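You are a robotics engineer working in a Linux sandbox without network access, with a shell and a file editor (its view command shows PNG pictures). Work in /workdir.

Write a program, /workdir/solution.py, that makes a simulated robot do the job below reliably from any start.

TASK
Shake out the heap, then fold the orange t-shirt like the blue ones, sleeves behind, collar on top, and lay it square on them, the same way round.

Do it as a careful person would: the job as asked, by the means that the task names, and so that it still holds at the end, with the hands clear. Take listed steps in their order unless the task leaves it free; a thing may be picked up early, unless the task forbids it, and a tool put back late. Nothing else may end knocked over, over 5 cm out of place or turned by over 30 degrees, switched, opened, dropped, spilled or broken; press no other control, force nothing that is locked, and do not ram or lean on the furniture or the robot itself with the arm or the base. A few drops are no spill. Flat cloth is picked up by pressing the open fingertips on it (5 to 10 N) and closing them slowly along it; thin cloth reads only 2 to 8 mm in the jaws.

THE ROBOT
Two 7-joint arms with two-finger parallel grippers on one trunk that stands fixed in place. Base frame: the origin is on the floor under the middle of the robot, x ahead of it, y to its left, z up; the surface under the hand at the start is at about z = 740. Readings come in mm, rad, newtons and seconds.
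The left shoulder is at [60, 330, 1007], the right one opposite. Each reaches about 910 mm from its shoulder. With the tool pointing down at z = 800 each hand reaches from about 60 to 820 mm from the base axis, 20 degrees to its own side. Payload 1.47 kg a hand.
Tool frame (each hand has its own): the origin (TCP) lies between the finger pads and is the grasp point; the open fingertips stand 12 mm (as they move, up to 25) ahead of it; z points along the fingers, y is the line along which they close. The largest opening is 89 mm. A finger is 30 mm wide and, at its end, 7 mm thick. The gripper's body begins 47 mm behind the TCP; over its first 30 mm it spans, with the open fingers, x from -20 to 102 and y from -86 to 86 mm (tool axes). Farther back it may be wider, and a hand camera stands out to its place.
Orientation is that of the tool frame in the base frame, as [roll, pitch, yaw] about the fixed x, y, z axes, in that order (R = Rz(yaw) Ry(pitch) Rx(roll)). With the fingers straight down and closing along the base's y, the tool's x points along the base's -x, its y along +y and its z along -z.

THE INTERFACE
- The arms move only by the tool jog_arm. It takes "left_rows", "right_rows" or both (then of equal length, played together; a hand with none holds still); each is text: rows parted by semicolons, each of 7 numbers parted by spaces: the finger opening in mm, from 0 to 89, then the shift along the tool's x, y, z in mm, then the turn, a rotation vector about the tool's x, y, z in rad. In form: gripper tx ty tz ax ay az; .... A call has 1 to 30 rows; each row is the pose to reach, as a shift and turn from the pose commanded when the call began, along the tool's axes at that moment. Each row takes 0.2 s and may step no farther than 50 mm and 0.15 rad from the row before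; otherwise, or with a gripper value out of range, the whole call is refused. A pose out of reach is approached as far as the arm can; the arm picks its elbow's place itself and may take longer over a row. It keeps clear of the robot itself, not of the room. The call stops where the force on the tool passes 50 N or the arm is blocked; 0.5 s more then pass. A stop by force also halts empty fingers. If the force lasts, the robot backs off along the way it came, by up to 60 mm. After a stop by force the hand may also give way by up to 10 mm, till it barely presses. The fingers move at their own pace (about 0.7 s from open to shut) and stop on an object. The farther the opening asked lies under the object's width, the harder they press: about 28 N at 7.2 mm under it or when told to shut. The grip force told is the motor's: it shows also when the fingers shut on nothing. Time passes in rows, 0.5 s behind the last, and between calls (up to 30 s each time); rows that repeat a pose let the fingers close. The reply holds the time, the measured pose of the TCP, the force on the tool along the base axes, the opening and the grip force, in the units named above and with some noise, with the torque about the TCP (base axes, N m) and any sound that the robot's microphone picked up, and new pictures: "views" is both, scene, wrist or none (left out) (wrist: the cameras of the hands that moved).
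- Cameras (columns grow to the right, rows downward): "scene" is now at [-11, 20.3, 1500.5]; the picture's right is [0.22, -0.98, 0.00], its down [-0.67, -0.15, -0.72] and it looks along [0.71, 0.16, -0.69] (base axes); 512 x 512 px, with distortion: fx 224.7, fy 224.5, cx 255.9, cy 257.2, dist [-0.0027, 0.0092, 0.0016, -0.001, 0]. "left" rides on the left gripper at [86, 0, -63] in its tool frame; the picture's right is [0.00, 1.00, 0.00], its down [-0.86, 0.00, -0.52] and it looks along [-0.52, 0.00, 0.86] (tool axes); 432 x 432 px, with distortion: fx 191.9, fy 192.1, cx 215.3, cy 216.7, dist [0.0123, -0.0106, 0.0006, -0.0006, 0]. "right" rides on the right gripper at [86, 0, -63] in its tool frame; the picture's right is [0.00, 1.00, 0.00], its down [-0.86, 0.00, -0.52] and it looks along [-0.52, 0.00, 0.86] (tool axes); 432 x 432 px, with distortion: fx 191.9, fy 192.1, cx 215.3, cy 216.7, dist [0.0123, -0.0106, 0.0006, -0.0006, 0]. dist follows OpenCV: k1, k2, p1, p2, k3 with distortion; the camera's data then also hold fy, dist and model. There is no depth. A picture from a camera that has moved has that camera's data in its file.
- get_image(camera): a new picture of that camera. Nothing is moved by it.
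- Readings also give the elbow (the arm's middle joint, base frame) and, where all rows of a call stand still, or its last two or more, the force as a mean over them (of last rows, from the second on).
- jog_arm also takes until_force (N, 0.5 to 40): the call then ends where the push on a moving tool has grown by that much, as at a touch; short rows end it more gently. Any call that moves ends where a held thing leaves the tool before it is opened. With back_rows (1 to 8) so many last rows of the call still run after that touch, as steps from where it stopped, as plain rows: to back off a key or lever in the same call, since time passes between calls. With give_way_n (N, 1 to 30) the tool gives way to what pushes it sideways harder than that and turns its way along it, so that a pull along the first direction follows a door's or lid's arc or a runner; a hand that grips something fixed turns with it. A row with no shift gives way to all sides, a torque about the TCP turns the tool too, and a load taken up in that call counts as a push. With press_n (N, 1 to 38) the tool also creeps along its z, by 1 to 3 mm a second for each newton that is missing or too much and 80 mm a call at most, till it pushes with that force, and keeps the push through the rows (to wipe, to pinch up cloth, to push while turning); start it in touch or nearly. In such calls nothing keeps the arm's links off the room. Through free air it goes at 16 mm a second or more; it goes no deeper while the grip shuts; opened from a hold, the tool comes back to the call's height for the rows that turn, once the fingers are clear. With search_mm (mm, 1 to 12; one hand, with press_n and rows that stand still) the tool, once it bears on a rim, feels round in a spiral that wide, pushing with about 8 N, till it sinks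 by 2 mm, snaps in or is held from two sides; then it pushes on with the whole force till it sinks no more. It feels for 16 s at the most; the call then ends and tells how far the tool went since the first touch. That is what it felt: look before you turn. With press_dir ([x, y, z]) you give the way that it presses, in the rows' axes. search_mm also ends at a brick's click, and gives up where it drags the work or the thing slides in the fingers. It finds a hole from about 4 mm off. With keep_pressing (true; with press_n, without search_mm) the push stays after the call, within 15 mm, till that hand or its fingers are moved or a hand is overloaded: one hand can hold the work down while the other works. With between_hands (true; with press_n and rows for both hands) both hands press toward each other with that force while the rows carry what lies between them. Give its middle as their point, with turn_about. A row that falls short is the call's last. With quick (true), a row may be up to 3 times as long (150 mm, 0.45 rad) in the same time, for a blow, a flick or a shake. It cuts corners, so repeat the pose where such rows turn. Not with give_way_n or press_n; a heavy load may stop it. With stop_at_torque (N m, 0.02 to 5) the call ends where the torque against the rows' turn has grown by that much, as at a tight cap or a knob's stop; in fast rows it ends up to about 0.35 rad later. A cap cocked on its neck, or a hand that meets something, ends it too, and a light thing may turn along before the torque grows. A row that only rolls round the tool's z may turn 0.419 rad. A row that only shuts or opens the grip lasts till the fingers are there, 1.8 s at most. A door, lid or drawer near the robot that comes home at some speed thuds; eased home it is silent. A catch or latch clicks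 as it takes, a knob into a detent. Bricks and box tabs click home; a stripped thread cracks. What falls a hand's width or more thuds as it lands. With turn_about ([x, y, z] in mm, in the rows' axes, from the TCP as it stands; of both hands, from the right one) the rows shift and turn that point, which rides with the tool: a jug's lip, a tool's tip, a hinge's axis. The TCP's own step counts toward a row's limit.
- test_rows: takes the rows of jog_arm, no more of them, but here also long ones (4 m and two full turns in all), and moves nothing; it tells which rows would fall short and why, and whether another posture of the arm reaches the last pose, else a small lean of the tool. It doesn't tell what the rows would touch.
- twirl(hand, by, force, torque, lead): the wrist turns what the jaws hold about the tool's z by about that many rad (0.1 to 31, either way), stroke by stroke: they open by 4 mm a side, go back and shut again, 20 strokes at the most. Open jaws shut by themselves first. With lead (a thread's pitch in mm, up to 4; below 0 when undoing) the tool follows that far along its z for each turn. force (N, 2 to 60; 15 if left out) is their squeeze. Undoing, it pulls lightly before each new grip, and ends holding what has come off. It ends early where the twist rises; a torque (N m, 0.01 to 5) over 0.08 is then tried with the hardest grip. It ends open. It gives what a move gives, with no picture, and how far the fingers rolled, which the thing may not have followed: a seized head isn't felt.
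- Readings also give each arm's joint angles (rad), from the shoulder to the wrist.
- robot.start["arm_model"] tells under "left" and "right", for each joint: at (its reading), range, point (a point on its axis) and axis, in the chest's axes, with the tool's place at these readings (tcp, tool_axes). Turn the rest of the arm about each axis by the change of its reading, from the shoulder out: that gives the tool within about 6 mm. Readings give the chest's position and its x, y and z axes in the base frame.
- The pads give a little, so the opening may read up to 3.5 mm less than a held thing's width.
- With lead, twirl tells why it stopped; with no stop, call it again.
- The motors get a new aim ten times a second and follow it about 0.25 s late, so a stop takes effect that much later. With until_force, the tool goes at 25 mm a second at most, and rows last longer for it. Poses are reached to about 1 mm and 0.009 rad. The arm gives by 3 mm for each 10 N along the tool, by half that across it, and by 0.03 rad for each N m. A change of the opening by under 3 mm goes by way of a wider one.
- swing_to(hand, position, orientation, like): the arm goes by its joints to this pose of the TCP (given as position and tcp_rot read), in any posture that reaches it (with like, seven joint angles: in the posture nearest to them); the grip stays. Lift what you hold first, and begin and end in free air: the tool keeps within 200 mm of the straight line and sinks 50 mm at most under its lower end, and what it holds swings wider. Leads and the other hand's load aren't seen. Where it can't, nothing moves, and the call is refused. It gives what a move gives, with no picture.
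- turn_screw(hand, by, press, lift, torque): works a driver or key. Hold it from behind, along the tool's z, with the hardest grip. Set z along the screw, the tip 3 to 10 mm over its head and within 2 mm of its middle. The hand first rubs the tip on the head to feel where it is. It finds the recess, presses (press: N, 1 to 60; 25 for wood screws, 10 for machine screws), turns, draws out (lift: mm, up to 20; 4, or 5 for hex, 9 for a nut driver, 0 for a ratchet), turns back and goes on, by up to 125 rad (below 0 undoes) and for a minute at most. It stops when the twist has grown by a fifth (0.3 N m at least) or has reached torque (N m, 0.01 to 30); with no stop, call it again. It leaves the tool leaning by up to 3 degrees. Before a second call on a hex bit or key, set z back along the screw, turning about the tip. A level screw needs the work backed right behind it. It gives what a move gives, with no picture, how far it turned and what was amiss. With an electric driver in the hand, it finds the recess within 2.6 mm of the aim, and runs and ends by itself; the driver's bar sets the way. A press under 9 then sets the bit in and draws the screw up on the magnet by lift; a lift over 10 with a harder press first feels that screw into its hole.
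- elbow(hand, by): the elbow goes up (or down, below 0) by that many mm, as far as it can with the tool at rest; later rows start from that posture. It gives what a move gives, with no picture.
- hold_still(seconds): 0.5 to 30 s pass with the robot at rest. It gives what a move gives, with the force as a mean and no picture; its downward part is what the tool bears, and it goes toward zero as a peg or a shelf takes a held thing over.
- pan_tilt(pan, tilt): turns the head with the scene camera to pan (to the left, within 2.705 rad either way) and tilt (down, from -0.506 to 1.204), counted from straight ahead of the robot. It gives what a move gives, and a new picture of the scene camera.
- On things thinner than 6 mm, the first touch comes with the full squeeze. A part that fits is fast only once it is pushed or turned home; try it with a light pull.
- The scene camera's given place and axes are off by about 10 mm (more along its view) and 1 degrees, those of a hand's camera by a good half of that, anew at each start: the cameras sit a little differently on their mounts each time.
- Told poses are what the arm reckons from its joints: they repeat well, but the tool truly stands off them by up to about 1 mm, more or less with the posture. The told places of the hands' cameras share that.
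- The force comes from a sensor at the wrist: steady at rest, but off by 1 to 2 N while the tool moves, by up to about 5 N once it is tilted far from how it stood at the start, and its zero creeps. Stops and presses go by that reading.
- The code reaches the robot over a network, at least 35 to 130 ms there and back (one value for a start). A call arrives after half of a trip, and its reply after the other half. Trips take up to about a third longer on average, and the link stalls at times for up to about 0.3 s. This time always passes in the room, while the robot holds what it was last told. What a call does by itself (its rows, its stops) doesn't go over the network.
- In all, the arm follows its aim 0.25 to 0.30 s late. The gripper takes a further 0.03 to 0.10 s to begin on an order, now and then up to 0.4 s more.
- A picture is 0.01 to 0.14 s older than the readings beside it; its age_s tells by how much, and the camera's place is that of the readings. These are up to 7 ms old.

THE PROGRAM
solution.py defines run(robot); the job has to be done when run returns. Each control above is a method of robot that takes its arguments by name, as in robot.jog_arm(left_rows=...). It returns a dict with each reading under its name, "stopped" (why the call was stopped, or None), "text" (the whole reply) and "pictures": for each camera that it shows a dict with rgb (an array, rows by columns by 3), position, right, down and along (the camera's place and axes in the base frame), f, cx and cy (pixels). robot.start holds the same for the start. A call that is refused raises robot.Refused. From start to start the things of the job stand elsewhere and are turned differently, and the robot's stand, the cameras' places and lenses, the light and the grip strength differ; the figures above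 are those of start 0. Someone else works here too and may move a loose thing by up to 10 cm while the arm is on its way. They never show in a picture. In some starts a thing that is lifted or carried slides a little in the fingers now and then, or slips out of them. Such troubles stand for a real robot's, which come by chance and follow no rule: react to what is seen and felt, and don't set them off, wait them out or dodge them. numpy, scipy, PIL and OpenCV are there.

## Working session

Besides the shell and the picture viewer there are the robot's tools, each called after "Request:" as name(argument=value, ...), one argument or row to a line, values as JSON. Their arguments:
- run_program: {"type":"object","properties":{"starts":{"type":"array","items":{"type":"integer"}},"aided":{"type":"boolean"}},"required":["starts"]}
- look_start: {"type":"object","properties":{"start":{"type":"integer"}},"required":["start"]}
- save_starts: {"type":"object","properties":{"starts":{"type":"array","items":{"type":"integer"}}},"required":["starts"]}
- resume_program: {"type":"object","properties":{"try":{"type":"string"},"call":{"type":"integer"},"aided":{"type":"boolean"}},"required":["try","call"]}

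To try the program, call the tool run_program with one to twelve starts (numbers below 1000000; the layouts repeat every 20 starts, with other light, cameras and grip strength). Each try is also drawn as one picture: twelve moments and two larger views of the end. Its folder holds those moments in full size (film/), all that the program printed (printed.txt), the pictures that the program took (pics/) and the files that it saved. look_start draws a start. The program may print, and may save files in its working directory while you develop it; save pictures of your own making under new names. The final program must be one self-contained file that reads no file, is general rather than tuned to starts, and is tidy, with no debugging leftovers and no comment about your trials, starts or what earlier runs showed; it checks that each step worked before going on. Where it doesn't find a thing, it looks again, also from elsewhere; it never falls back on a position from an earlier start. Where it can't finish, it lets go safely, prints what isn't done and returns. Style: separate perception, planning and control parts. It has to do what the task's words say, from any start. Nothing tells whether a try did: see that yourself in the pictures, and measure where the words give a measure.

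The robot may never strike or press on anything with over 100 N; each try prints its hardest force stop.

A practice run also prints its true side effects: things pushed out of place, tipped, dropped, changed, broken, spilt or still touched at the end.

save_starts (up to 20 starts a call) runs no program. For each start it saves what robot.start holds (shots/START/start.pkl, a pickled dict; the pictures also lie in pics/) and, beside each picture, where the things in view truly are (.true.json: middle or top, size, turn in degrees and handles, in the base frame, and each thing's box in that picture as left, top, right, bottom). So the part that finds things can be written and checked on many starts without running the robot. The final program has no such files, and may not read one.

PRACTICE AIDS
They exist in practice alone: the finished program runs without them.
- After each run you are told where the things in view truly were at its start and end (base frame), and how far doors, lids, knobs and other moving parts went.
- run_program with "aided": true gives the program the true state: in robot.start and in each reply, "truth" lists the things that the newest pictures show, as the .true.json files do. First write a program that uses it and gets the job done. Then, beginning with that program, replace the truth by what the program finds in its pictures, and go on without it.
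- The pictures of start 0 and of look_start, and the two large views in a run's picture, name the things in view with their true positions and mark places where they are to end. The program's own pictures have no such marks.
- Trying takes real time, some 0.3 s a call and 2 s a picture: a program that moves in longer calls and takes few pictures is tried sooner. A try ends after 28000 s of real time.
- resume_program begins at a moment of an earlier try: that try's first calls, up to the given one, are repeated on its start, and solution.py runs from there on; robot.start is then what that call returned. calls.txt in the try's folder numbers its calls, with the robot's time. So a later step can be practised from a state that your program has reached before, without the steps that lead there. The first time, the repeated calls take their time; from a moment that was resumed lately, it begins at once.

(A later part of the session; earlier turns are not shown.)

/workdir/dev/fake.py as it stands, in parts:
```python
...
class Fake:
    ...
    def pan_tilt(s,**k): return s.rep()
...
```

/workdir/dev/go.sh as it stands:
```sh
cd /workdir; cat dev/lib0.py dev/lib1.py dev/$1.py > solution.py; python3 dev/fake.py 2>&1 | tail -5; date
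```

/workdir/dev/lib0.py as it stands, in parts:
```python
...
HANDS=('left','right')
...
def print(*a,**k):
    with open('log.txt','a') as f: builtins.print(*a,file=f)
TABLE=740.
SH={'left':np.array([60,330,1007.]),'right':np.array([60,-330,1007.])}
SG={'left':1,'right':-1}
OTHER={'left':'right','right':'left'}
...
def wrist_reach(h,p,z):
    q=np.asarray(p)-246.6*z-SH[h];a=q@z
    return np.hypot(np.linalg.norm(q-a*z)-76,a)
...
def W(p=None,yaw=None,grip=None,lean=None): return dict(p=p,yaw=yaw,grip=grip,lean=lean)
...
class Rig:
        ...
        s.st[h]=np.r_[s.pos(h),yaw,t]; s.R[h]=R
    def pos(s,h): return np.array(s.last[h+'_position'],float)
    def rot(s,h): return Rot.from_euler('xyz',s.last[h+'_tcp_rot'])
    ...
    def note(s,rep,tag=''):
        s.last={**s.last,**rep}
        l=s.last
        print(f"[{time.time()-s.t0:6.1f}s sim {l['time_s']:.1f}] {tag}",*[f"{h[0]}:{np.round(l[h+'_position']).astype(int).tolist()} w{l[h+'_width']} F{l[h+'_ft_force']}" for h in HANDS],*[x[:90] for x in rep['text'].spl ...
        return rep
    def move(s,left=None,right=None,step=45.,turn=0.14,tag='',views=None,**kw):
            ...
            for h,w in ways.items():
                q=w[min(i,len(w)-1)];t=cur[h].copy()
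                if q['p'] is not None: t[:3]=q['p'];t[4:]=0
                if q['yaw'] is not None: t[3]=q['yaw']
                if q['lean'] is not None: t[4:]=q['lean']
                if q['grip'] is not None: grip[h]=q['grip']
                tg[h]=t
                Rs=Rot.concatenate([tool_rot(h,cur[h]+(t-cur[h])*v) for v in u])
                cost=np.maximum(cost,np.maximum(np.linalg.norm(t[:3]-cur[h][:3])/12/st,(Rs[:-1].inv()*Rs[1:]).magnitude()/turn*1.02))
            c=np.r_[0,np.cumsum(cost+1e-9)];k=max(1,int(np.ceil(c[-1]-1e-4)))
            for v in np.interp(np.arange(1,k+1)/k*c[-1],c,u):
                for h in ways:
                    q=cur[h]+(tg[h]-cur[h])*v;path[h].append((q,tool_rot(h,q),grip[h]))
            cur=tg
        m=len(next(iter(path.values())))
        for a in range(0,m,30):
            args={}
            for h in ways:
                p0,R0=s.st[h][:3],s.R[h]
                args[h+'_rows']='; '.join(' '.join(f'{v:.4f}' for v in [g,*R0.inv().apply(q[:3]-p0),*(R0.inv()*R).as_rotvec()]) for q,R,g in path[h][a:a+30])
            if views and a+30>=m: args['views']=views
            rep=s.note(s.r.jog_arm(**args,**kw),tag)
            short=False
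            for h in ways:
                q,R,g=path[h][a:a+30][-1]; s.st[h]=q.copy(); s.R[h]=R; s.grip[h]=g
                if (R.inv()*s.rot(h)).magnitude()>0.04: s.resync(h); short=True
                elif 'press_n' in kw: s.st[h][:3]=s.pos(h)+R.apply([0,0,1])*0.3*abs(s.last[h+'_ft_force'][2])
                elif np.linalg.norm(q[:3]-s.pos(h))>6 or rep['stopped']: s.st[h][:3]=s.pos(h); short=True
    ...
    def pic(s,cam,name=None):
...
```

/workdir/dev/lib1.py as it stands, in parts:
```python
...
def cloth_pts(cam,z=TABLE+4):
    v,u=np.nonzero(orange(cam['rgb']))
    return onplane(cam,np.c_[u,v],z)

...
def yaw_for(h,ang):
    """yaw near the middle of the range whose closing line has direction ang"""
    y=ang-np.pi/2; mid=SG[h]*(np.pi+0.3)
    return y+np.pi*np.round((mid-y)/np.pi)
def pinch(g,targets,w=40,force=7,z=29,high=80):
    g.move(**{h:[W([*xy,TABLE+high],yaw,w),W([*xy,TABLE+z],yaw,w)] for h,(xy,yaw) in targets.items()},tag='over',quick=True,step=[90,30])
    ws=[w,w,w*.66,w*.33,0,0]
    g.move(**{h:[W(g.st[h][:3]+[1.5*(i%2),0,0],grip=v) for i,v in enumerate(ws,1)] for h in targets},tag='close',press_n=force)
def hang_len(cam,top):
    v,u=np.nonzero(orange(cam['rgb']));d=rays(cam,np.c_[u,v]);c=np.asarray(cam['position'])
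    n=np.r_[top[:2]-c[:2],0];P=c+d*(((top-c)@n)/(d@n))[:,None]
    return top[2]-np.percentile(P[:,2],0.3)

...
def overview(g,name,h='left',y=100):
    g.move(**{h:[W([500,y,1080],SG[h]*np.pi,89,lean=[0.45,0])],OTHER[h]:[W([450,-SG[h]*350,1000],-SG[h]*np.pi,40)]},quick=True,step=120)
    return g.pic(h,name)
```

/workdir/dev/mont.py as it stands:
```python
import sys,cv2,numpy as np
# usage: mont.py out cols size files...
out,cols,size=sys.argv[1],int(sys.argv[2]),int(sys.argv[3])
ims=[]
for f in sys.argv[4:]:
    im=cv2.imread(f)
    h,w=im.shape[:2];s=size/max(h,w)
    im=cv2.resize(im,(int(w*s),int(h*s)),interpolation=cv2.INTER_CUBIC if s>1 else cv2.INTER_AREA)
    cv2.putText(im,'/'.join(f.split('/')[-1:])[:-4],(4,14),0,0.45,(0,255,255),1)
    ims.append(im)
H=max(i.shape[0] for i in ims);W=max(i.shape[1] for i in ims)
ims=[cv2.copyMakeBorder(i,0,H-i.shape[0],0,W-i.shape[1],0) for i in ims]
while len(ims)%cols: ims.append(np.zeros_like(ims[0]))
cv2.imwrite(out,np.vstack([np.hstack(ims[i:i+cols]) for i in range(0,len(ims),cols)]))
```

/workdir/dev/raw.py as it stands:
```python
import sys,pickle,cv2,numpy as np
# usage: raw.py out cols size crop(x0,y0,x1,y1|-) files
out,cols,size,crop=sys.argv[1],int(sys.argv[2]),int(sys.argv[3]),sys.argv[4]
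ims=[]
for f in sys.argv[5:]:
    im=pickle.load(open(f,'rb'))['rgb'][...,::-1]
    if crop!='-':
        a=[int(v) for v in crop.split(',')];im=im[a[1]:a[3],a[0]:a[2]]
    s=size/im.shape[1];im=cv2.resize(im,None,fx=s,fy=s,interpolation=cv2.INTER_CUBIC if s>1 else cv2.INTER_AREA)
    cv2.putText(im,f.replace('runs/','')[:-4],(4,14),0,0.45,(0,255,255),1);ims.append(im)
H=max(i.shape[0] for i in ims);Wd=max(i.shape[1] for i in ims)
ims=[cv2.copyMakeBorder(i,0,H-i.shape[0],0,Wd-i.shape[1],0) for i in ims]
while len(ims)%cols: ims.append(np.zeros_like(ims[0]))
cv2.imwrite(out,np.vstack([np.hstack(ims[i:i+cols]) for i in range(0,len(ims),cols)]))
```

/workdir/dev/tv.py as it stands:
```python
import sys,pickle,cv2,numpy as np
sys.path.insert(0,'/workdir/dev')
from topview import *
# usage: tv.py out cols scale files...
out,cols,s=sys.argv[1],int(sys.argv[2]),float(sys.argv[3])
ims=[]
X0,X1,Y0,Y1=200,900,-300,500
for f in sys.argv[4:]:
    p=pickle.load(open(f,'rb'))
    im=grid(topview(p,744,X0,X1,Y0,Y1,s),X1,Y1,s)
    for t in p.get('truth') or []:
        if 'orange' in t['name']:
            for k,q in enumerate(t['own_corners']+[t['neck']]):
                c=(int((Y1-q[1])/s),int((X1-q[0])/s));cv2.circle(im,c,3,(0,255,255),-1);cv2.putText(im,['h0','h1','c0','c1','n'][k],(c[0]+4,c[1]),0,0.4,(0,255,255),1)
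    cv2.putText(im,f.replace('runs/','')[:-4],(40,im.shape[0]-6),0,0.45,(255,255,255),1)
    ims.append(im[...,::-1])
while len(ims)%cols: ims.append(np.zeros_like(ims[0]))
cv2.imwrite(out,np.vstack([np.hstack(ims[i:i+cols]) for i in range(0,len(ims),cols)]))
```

View /workdir/pics/m.png

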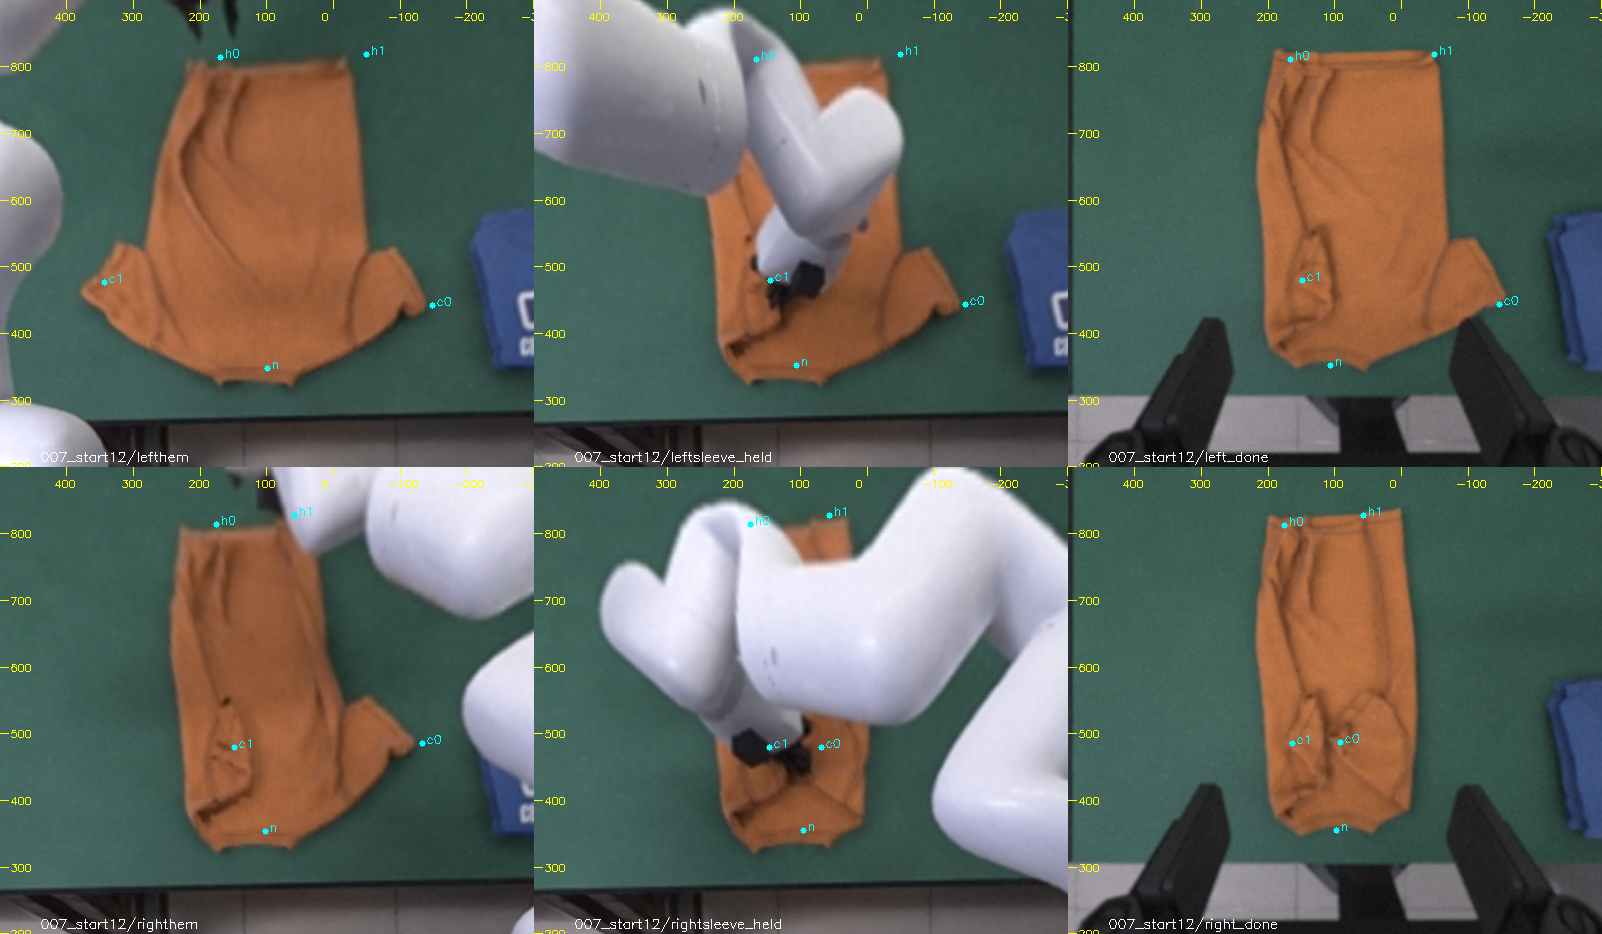

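```bash
cd /workdir; python3 - <<'E'
s=open('dev/lib0.py').read()
s=s.replace("q=np.asarray(p)-246.6*z-SH[h]","q=np.asarray(p)-(246.6+TIP)*z-SH[h]")
s=s.replace("TABLE=740.\n","TABLE=740.\nTIP=25.\n")
s=s.replace("def pos(s,h): return np.array(s.last[h+'_position'],float)","def pos(s,h): return np.array(s.last[h+'_position'],float)+s.rot(h).apply([0,0,TIP])")
s=s.replace("p0,R0=s.st[h][:3],s.R[h]","R0=s.R[h];p0=s.st[h][:3]-R0.apply([0,0,TIP])")
s=s.replace("R0.inv().apply(q[:3]-p0)","R0.inv().apply(q[:3]-R.apply([0,0,TIP])-p0)")
s=s.replace("np.linalg.norm(t[:3]-cur[h][:3])/12/st,(Rs[:-1].inv()*Rs[1:]).magnitude()/turn*1.02)","np.linalg.norm(t[:3]-cur[h][:3])/12/st,(Rs[:-1].inv()*Rs[1:]).magnitude()/turn*1.02)")
s=s.replace("np.round(l[h+'_position']).astype(int).tolist()","np.round(s.pos(h)).astype(int).tolist()")
open('dev/lib0.py','w').write(s)
s=open('dev/lib1.py').read()
a=s.index('def pinch');b=s.index('def hang_len')
s=s[:a]+'''def unit(v): v=np.asarray(v,float); return v/np.linalg.norm(v)
def perp(v): return np.array([-v[1],v[0]])
def zdir(lean):
    a=np.linalg.norm(lean); return np.r_[np.asarray(lean)*np.sinc(a/np.pi),-np.cos(a)]
def reach_lean(h,p,n,tilt=0.0,least=0.0):
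    side=perp(n); side=side*np.sign(side@(np.asarray(p[:2])-SH[h][:2]))
    for a in np.arange(least,1.0,0.02):
        if wrist_reach(h,p,zdir(side*a+n*tilt))<618: break
    return side*a+n*tilt,a
def pinch(g,targets,w=40,depth=22,force=7,thick=2,tilt=0.0,least=0.0,high=55,yaws=None,stay=1.0):
    """targets: hand -> (edge point, inward direction)"""
    over={};close={}
    for h,(e,n) in targets.items():
        n=unit(n);e=np.asarray(e,float)[:2];yaw=yaws[h] if yaws else yaw_for(h,np.arctan2(n[1],n[0]))
        lean,a=reach_lean(h,[*(e+n*depth),TABLE],n,tilt,least)
        def tip(v,dz=0): return [*(e+n*(depth-w/2+stay*(w-v)/2)),TABLE+15*np.sin(a)+(v/2+7)*np.sin(tilt)+dz]
        over[h]=[W(tip(w,high),yaw,w,lean),W(tip(w,thick+1.5),yaw,w,lean)]
        close[h]=[(np.array(tip(v))-tip(w)+[0,0,0.0],v,lean) for v in (w,w,w*.75,w*.5,w*.25,0,0)]
    g.move(**over,tag='over',quick=True,step=[90,30])
    g.move(**{h:[W(g.st[h][:3]+d+[1.2*(i in(0,len(c)-1)),0,0],grip=v,lean=l) for i,(d,v,l) in enumerate(c)] for h,c in close.items()},tag='close',press_n=force)
'''+s[b:]
s=s.replace("W([500,y,1080],SG[h]*np.pi,89,lean=[0.45,0])","W([500,y,1060],SG[h]*np.pi,89,lean=[0.45,0])")
open('dev/lib1.py','w').write(s)
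E
cat > dev/e7.py <<'E'
def run(robot):
    g=Rig(robot)
    g.move(left=[W([600,250,900],np.pi,40)],right=[W([600,-100,900],-np.pi,40)],quick=True,step=120)
    pinch(g,{'left':([820,200],[-1,-0.8]),'right':([830,0],[-1,0.8])},w=44,depth=32,thick=3,tilt=0.06,least=0.2)
    for h in HANDS: g.pic(h,'pinch_'+h)
    ways={}
    for h in HANDS:
        p=g.pos(h);y=98+SG[h]*86;sd=np.array([0,-SG[h]*0.25])
        ways[h]=[W([p[0]-10,y,790],lean=sd),W([730,y,880],lean=sd),W([600,y,930],SG[h]*1.5*np.pi,lean=sd),W([470,y,880],lean=sd+[0.2,0]),W([385,y,790],lean=sd+[0.4,0]),W([365,y,756],lean=sd+[0.5,0])]
    g.move(**ways,tag='half',step=35)
    g.pic('scene','half_held')
    g.move(**{h:[W(g.st[h][:3]+[-3,0,0],grip=22,lean=g.st[h][4:]),W(g.st[h][:3]+[-30,0,2],grip=22,lean=g.st[h][4:]),W(g.st[h][:3]+[-35,SG[h]*20,70],grip=30,lean=g.st[h][4:])] for h in HANDS},tag='release',step=25)
    w=overview(g,'half')
    P=cloth_pts(w,TABLE+10);yc=(np.percentile(P[:,1],1)+np.percentile(P[:,1],99))/2;xf=np.percentile(P[abs(P[:,1]-yc)<30,0],99.5)
    print('fold',xf,yc)
    g.move(left=[W([450,400,1000],np.pi,40)],right=[W([500,-50,900],-1.5*np.pi,50)],quick=True,step=120)
    pinch(g,{'right':([xf,yc],[-1,0])},w=50,depth=36,thick=5,tilt=0.15,least=0.3)
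    g.pic('right','packet_pinch')
    g.move(right=[W([xf-40,yc,820],lean=[-0.1,0.2]),W([xf-130,yc,950]),W([xf-200,yc,1060])],step=35,tag='lift')
    g.pic('scene','packet_hang')
    c=np.array([468,-341.]);a=np.radians(6);v=np.array([np.cos(a),np.sin(a)]);T=781;yaw=-1.5*np.pi+a
    g.move(right=[W([*(c+v*150),1070],yaw)],step=30,tag='carry')
    g.pic('scene','packet_over')
    g.move(right=[W([*(c+v*130),T+235]),W([*(c+v*20),T+125],lean=v*0.3),W([*(c-v*60),T+45],lean=v*0.6),W([*(c-v*100),T+16],lean=v*0.8)],step=25,tag='lay')
    g.pic('scene','packet_laid')
    P=g.st['right'][:3];le=g.st['right'][4:].copy()
    g.move(right=[W(P+[*(-v*3),0],grip=28,lean=le),W(P+[*(-v*45),0],lean=le),W(P+[*(-v*55),80],lean=le)],step=20,tag='release')
    g.move(right=[W([440,-341,1000],-np.pi,89,lean=[0.45,0])],quick=True,step=90)
    g.pic('right','end');g.pic('scene','end_scene')
E
sh dev/go.sh e7 >/dev/null; sed -i 's/X0,X1,Y0,Y1=200,900,-300,500/import os\nX0,X1,Y0,Y1=eval(os.environ.get("BOX","200,900,-300,500"));Z=float(os.environ.get("Z",744))/; s/topview(p,744,/topview(p,Z,/' dev/tv.py
```

```text
(no output)
```

Request:
resume_program(
  try="007_start12",
  call=76,
  aided=true,
)

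```text
start 12: the program ran to its end; ended at 171 s after 25 calls; force stops 0; side effects: none; picture: runs/008_start12/film.png
truly, at the start (base frame, mm): orange club t-shirt middle [504.0, 93.0, 775.0], its own corners (two of the hem, then the upper outer ends) [[423.0, 98.0, 742.0], [499.0, 116.0, 741.0], [521.0, -5.0, 741.0], [443.0, 166.0, 744.0]], the middle of its top edge [595.0, 40.0, 741.0], 17% lying open; folded club t-shirt middle [468.0, -341.0, 771.0], turned -84.0 degrees; folded club t-shirt middle [478.0, -334.0, 750.0], turned -85.0 degrees
truly, at the end (base frame, mm): orange club t-shirt middle [482.0, -331.0, 799.0], its own corners (two of the hem, then the upper outer ends) [[613.0, -277.0, 765.0], [571.0, -393.0, 784.0], [447.0, -329.0, 792.0], [547.0, -205.0, 750.0]], the middle of its top edge [558.0, -322.0, 785.0], 26% lying open; folded club t-shirt middle [468.0, -341.0, 771.0], turned -84.0 degrees; folded club t-shirt middle [478.0, -334.0, 750.0], turned -85.0 degrees
```

```bash
cd /workdir; R=$(ls -d runs/* | tail -1); echo $R; grep -v ^pic $R/log.txt | cut -c1-200; tail -1 $R/calls.txt; python3 dev/raw.py pics/m.png 3 512 - $R/{pinch_left,pinch_right,half,packet_pinch,packet_hang,packet_over,packet_laid,end,end_scene}.pkl
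```

```text
runs/008_start12
[   0.9s sim 126.3]  l:[600, 249, 902] w40.0 F[0.6, -1.1, 1.1] r:[600, -100, 902] w39.5 F[0.7, -0.1, 1.3]
[   7.2s sim 128.8] over l:[812, 192, 753] w43.9 F[0.3, 0.1, -0.3] r:[821, 6, 757] w43.2 F[-0.6, 0.9, -0.2]
[  18.8s sim 130.9] close l:[799, 177, 749] w2.9 F[-0.9, 1.5, 6.1] r:[810, 26, 752] w2.1 F[-1.5, -0.2, 5.1]
[  70.4s sim 138.5] half l:[447, 182, 853] w2.1 F[0.0, -0.1, -0.1] r:[447, 10, 854] w1.6 F[0.0, 0.5, 0.2]
[  82.6s sim 140.5] half l:[363, 181, 752] w2.1 F[0.3, 0.3, 0.2] r:[363, 11, 752] w1.6 F[0.0, 0.3, -0.2]
[ 100.0s sim 144.2] release l:[327, 202, 821] w29.9 F[0.1, 0.3, -0.3] r:[328, -10, 822] w29.6 F[-0.3, 0.7, -0.1]
[ 101.8s sim 148.1]  l:[498, 98, 1054] w88.4 F[0.1, -0.4, -0.1] r:[448, -350, 995] w39.5 F[-0.3, 0.2, -0.1]
SHORT
fold 569.3704403808416 91.50206260802776
[ 104.4s sim 151.1]  l:[449, 400, 1001] w40.0 F[0.1, -0.2, -0.2] r:[498, -52, 896] w49.7 F[-0.4, 0.3, -0.5]
[ 107.1s sim 152.8] over l:[450, 400, 1002] w40.0 F[0.1, 0.1, -0.1] r:[556, 89, 752] w49.7 F[-0.5, 0.4, 0.1]
[ 118.1s sim 154.8] close l:[449, 400, 1002] w40.0 F[0.2, 0.2, -0.1] r:[533, 92, 747] w5.2 F[1.1, -0.1, 7.3]
[ 144.0s sim 158.7] lift l:[449, 400, 1002] w40.0 F[0.1, -0.1, -0.1] r:[368, 91, 1058] w4.4 F[-0.3, 0.6, -0.9]
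[ 163.4s sim 163.0] carry l:[450, 400, 1002] w40.0 F[0.3, -0.1, -0.2] r:[616, -325, 1066] w4.4 F[-0.5, 0.4, -0.7]
[ 188.7s sim 167.1] lay l:[450, 400, 1002] w40.0 F[0.1, -0.2, -0.3] r:[380, -351, 803] w3.9 F[0.4, 0.7, 0.0] right hand out of reach, approached as far as the arm can: row 17 (row 17: the arm would m
SHORT
[ 201.7s sim 169.5] release l:[450, 400, 1002] w40.0 F[0.1, 0.4, -0.1] r:[350, -353, 804] w28.1 F[0.0, 1.1, -0.5] right hand out of reach, approached as far as the arm can: row 4 (row 4: the arm would
SHORT
[ 206.0s sim 170.8]  l:[450, 400, 1002] w40.0 F[0.1, 0.1, -0.1] r:[352, -353, 807] w88.9 F[-0.2, 0.8, -0.3] right hand out of reach, approached as far as the arm can: row 1 (row 1: the arm would mee
SHORT
101 171.0 s get_image
```

View /workdir/pics/m.png

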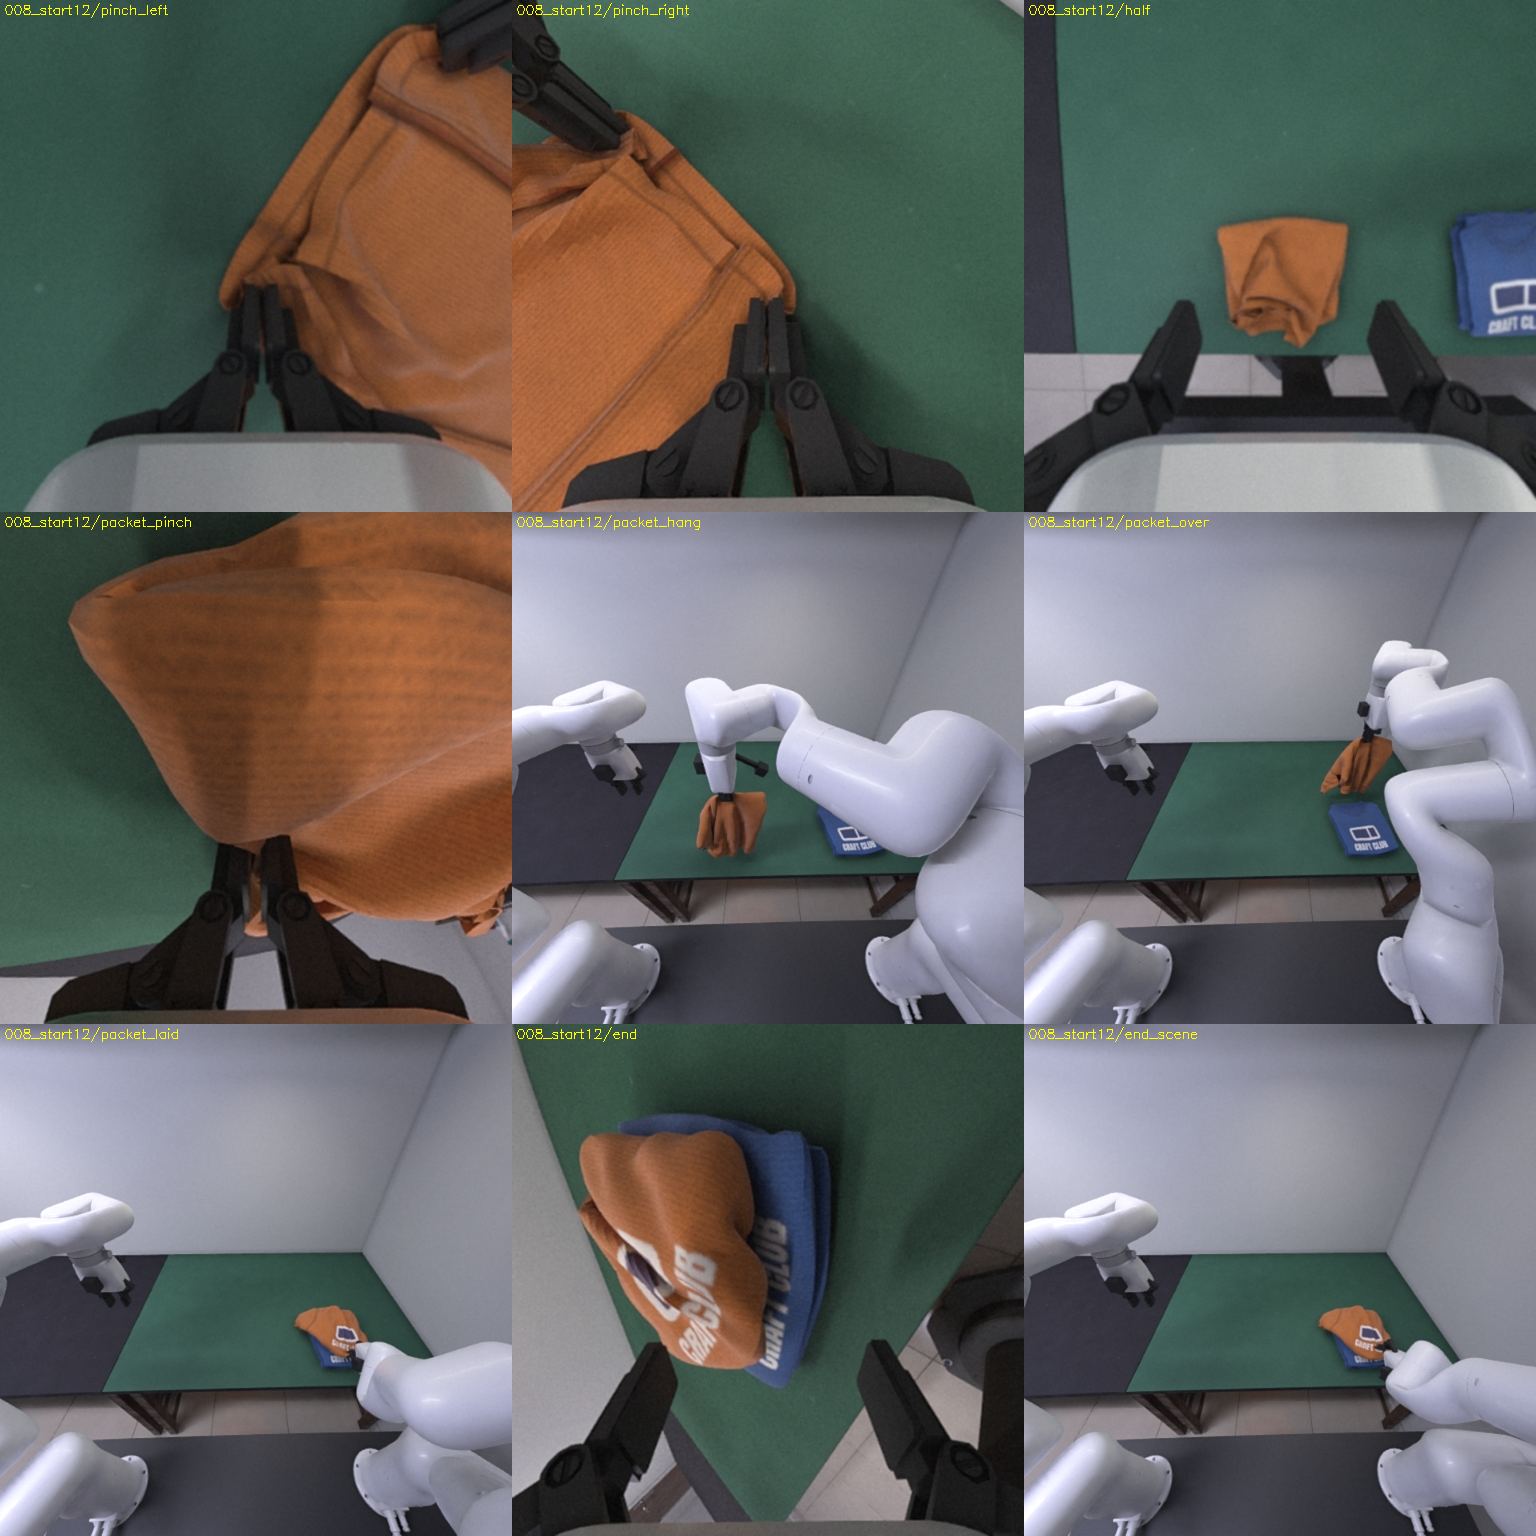

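```bash
cd /workdir
cat > dev/e8.py <<'E'
def run(robot):
    g=Rig(robot)
    g.note(robot.pan_tilt(pan=0.0,tilt=0.8),'pan')
    for k,(p,yaw,lean) in enumerate([((430,350,1060),0.5,0),((400,400,870),1.0,0.1),((430,380,900),1.5,0),((520,350,1060),1.0,0.45)]):
        g.move(**{h:[W([p[0],SG[h]*p[1],p[2]],SG[h]*yaw*np.pi,89,lean=[lean,0])] for h in HANDS},quick=True,step=100)
        for h in HANDS: g.pic(h,f'cal{k}_{h}')
    g.pic('scene','cal_scene')
    for w in (89,60,40,20,0):
        g.move(left=[W([420,350,TABLE+30],np.pi,w)],right=[W([350,-80,TABLE+30],-np.pi,w)],quick=True,step=100) if w==89 else g.move(**{h:[W(g.st[h][:3]+[0,0,12],grip=w)]*2 for h in HANDS})
        g.move(**{h:[W(g.st[h][:3]+[0,0,-5*(w==89)*6])]*1+[W()]*10 for h in HANDS},press_n=5,tag=f'touch{w}')
        if w==40:
            for h in HANDS: g.pic(h,f'touch_{h}')
    g.move(**{h:[W(g.st[h][:3]+[0,0,80])] for h in HANDS})
E
sh dev/go.sh e8
```

```text
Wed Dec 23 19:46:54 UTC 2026
```

Request:
run_program(
  starts=[12,3,9],
  aided=true,
)

```text
start 12: the program ran to its end; ended at 31 s after 27 calls; force stops 0; side effects: none; picture: runs/009_start12/film.png
truly, at the start (base frame, mm): orange club t-shirt middle [504.0, 93.0, 775.0], its own corners (two of the hem, then the upper outer ends) [[423.0, 98.0, 742.0], [499.0, 116.0, 741.0], [521.0, -5.0, 741.0], [443.0, 166.0, 744.0]], the middle of its top edge [595.0, 40.0, 741.0], 17% lying open; folded club t-shirt middle [468.0, -341.0, 771.0], turned -84.0 degrees; folded club t-shirt middle [478.0, -334.0, 750.0], turned -85.0 degrees
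truly, at the end (base frame, mm): orange club t-shirt middle [504.0, 93.0, 775.0], its own corners (two of the hem, then the upper outer ends) [[423.0, 98.0, 742.0], [499.0, 116.0, 741.0], [521.0, -5.0, 741.0], [443.0, 166.0, 744.0]], the middle of its top edge [595.0, 40.0, 741.0], 17% lying open; folded club t-shirt middle [468.0, -341.0, 771.0], turned -84.0 degrees; folded club t-shirt middle [478.0, -334.0, 750.0], turned -85.0 degrees

start 3: the program ran to its end; ended at 33 s after 27 calls; force stops 0; side effects: none; picture: runs/009_start3/film.png
truly, at the start (base frame, mm): orange club t-shirt middle [485.0, 95.0, 777.0], its own corners (two of the hem, then the upper outer ends) [[473.0, 163.0, 742.0], [503.0, 119.0, 742.0], [495.0, -14.0, 741.0], [422.0, 109.0, 745.0]], the middle of its top edge [478.0, 59.0, 797.0], 16% lying open; folded club t-shirt middle [610.0, -345.0, 771.0], turned -62.0 degrees; folded club t-shirt middle [615.0, -340.0, 750.0], turned -63.0 degrees
truly, at the end (base frame, mm): orange club t-shirt middle [485.0, 95.0, 777.0], its own corners (two of the hem, then the upper outer ends) [[473.0, 163.0, 742.0], [503.0, 119.0, 742.0], [495.0, -14.0, 741.0], [422.0, 109.0, 745.0]], the middle of its top edge [478.0, 59.0, 797.0], 16% lying open; folded club t-shirt middle [610.0, -345.0, 771.0], turned -62.0 degrees; folded club t-shirt middle [615.0, -340.0, 750.0], turned -63.0 degrees

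start 9: the program ran to its end; ended at 33 s after 27 calls; force stops 0; side effects: none; picture: runs/009_start9/film.png
truly, at the start (base frame, mm): orange club t-shirt middle [486.0, 73.0, 775.0], its own corners (two of the hem, then the upper outer ends) [[567.0, 69.0, 742.0], [491.0, 50.0, 741.0], [469.0, 171.0, 741.0], [547.0, 0.0, 744.0]], the middle of its top edge [395.0, 126.0, 741.0], 17% lying open; folded club t-shirt middle [629.0, -395.0, 771.0], turned -104.0 degrees; folded club t-shirt middle [635.0, -400.0, 750.0], turned -106.0 degrees
truly, at the end (base frame, mm): orange club t-shirt middle [486.0, 73.0, 775.0], its own corners (two of the hem, then the upper outer ends) [[567.0, 69.0, 742.0], [491.0, 50.0, 741.0], [469.0, 171.0, 741.0], [547.0, 0.0, 744.0]], the middle of its top edge [395.0, 126.0, 741.0], 17% lying open; folded club t-shirt middle [629.0, -395.0, 771.0], turned -104.0 degrees; folded club t-shirt middle [635.0, -400.0, 750.0], turned -106.0 degrees
```

```bash
cd /workdir; R=$(ls -d runs/*start12 | tail -1); echo $R; grep -h 'touch[0-9]\|SHORT' runs/009*/log.txt | cut -c1-200;  python3 dev/raw.py pics/m.png 5 350 - $R/cal*.pkl $R/touch_left.pkl
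```

```text
runs/009_start12
[  13.5s sim 13.2] touch89 l:[420, 350, 727] w88.9 F[-0.7, 0.3, 3.4] r:[350, -80, 727] w88.9 F[-0.9, -0.3, 3.1]
[  15.9s sim 17.0] touch60 l:[420, 350, 736] w60.1 F[-2.0, -0.1, 5.2] r:[349, -80, 736] w60.3 F[-1.4, -1.0, 5.4]
[  18.5s sim 20.8] touch40 l:[420, 350, 739] w39.3 F[-2.0, 0.0, 5.5] r:[350, -80, 739] w39.5 F[-1.5, 0.2, 4.6]
[  22.5s sim 25.4] touch20 l:[419, 350, 740] w19.5 F[-2.2, 0.1, 5.4] r:[349, -81, 740] w20.0 F[-1.9, -1.3, 5.5]
[  25.8s sim 29.7] touch0 l:[419, 350, 739] w0.0 F[-2.3, 0.0, 5.3] r:[350, -81, 739] w0.0 F[-1.9, -1.3, 5.2]
[  14.4s sim 14.6] touch89 l:[421, 349, 727] w89.3 F[-1.6, -0.4, 5.7] r:[350, -80, 727] w89.3 F[-1.2, -1.7, 5.6]
[  17.3s sim 18.5] touch60 l:[420, 349, 736] w60.1 F[-1.6, 0.2, 5.2] r:[350, -80, 736] w60.1 F[-1.2, 0.1, 5.0]
[  20.5s sim 23.0] touch40 l:[420, 349, 739] w40.2 F[-2.1, 0.0, 5.6] r:[350, -80, 739] w40.2 F[-1.3, 0.5, 4.7]
[  24.4s sim 27.2] touch20 l:[420, 349, 740] w19.9 F[-1.0, 0.1, 6.4] r:[349, -80, 740] w19.9 F[-0.5, -0.6, 2.4]
[  27.9s sim 31.7] touch0 l:[420, 349, 739] w0.0 F[-0.5, 0.2, 4.7] r:[350, -80, 739] w0.0 F[-0.5, -0.1, 6.1]
[  13.7s sim 13.6] touch89 l:[420, 350, 727] w89.3 F[-1.9, -0.2, 4.2] r:[351, -80, 727] w88.7 F[-1.4, -0.8, 5.5]
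[  16.4s sim 18.3] touch60 l:[420, 350, 736] w60.5 F[-3.0, 0.2, 7.0] r:[350, -80, 736] w59.9 F[-0.7, -0.8, 2.9]
[  19.7s sim 22.7] touch40 l:[420, 350, 739] w40.3 F[-2.0, -0.6, 4.1] r:[350, -79, 739] w40.3 F[-1.6, -1.1, 5.3]
[  23.8s sim 27.2] touch20 l:[420, 350, 740] w20.3 F[-2.9, -0.1, 6.8] r:[350, -80, 741] w20.0 F[-1.7, -1.3, 5.3]
[  27.2s sim 31.6] touch0 l:[420, 350, 739] w0.0 F[-1.5, 0.1, 3.8] r:[350, -80, 740] w0.0 F[-1.2, -1.6, 5.0]
```

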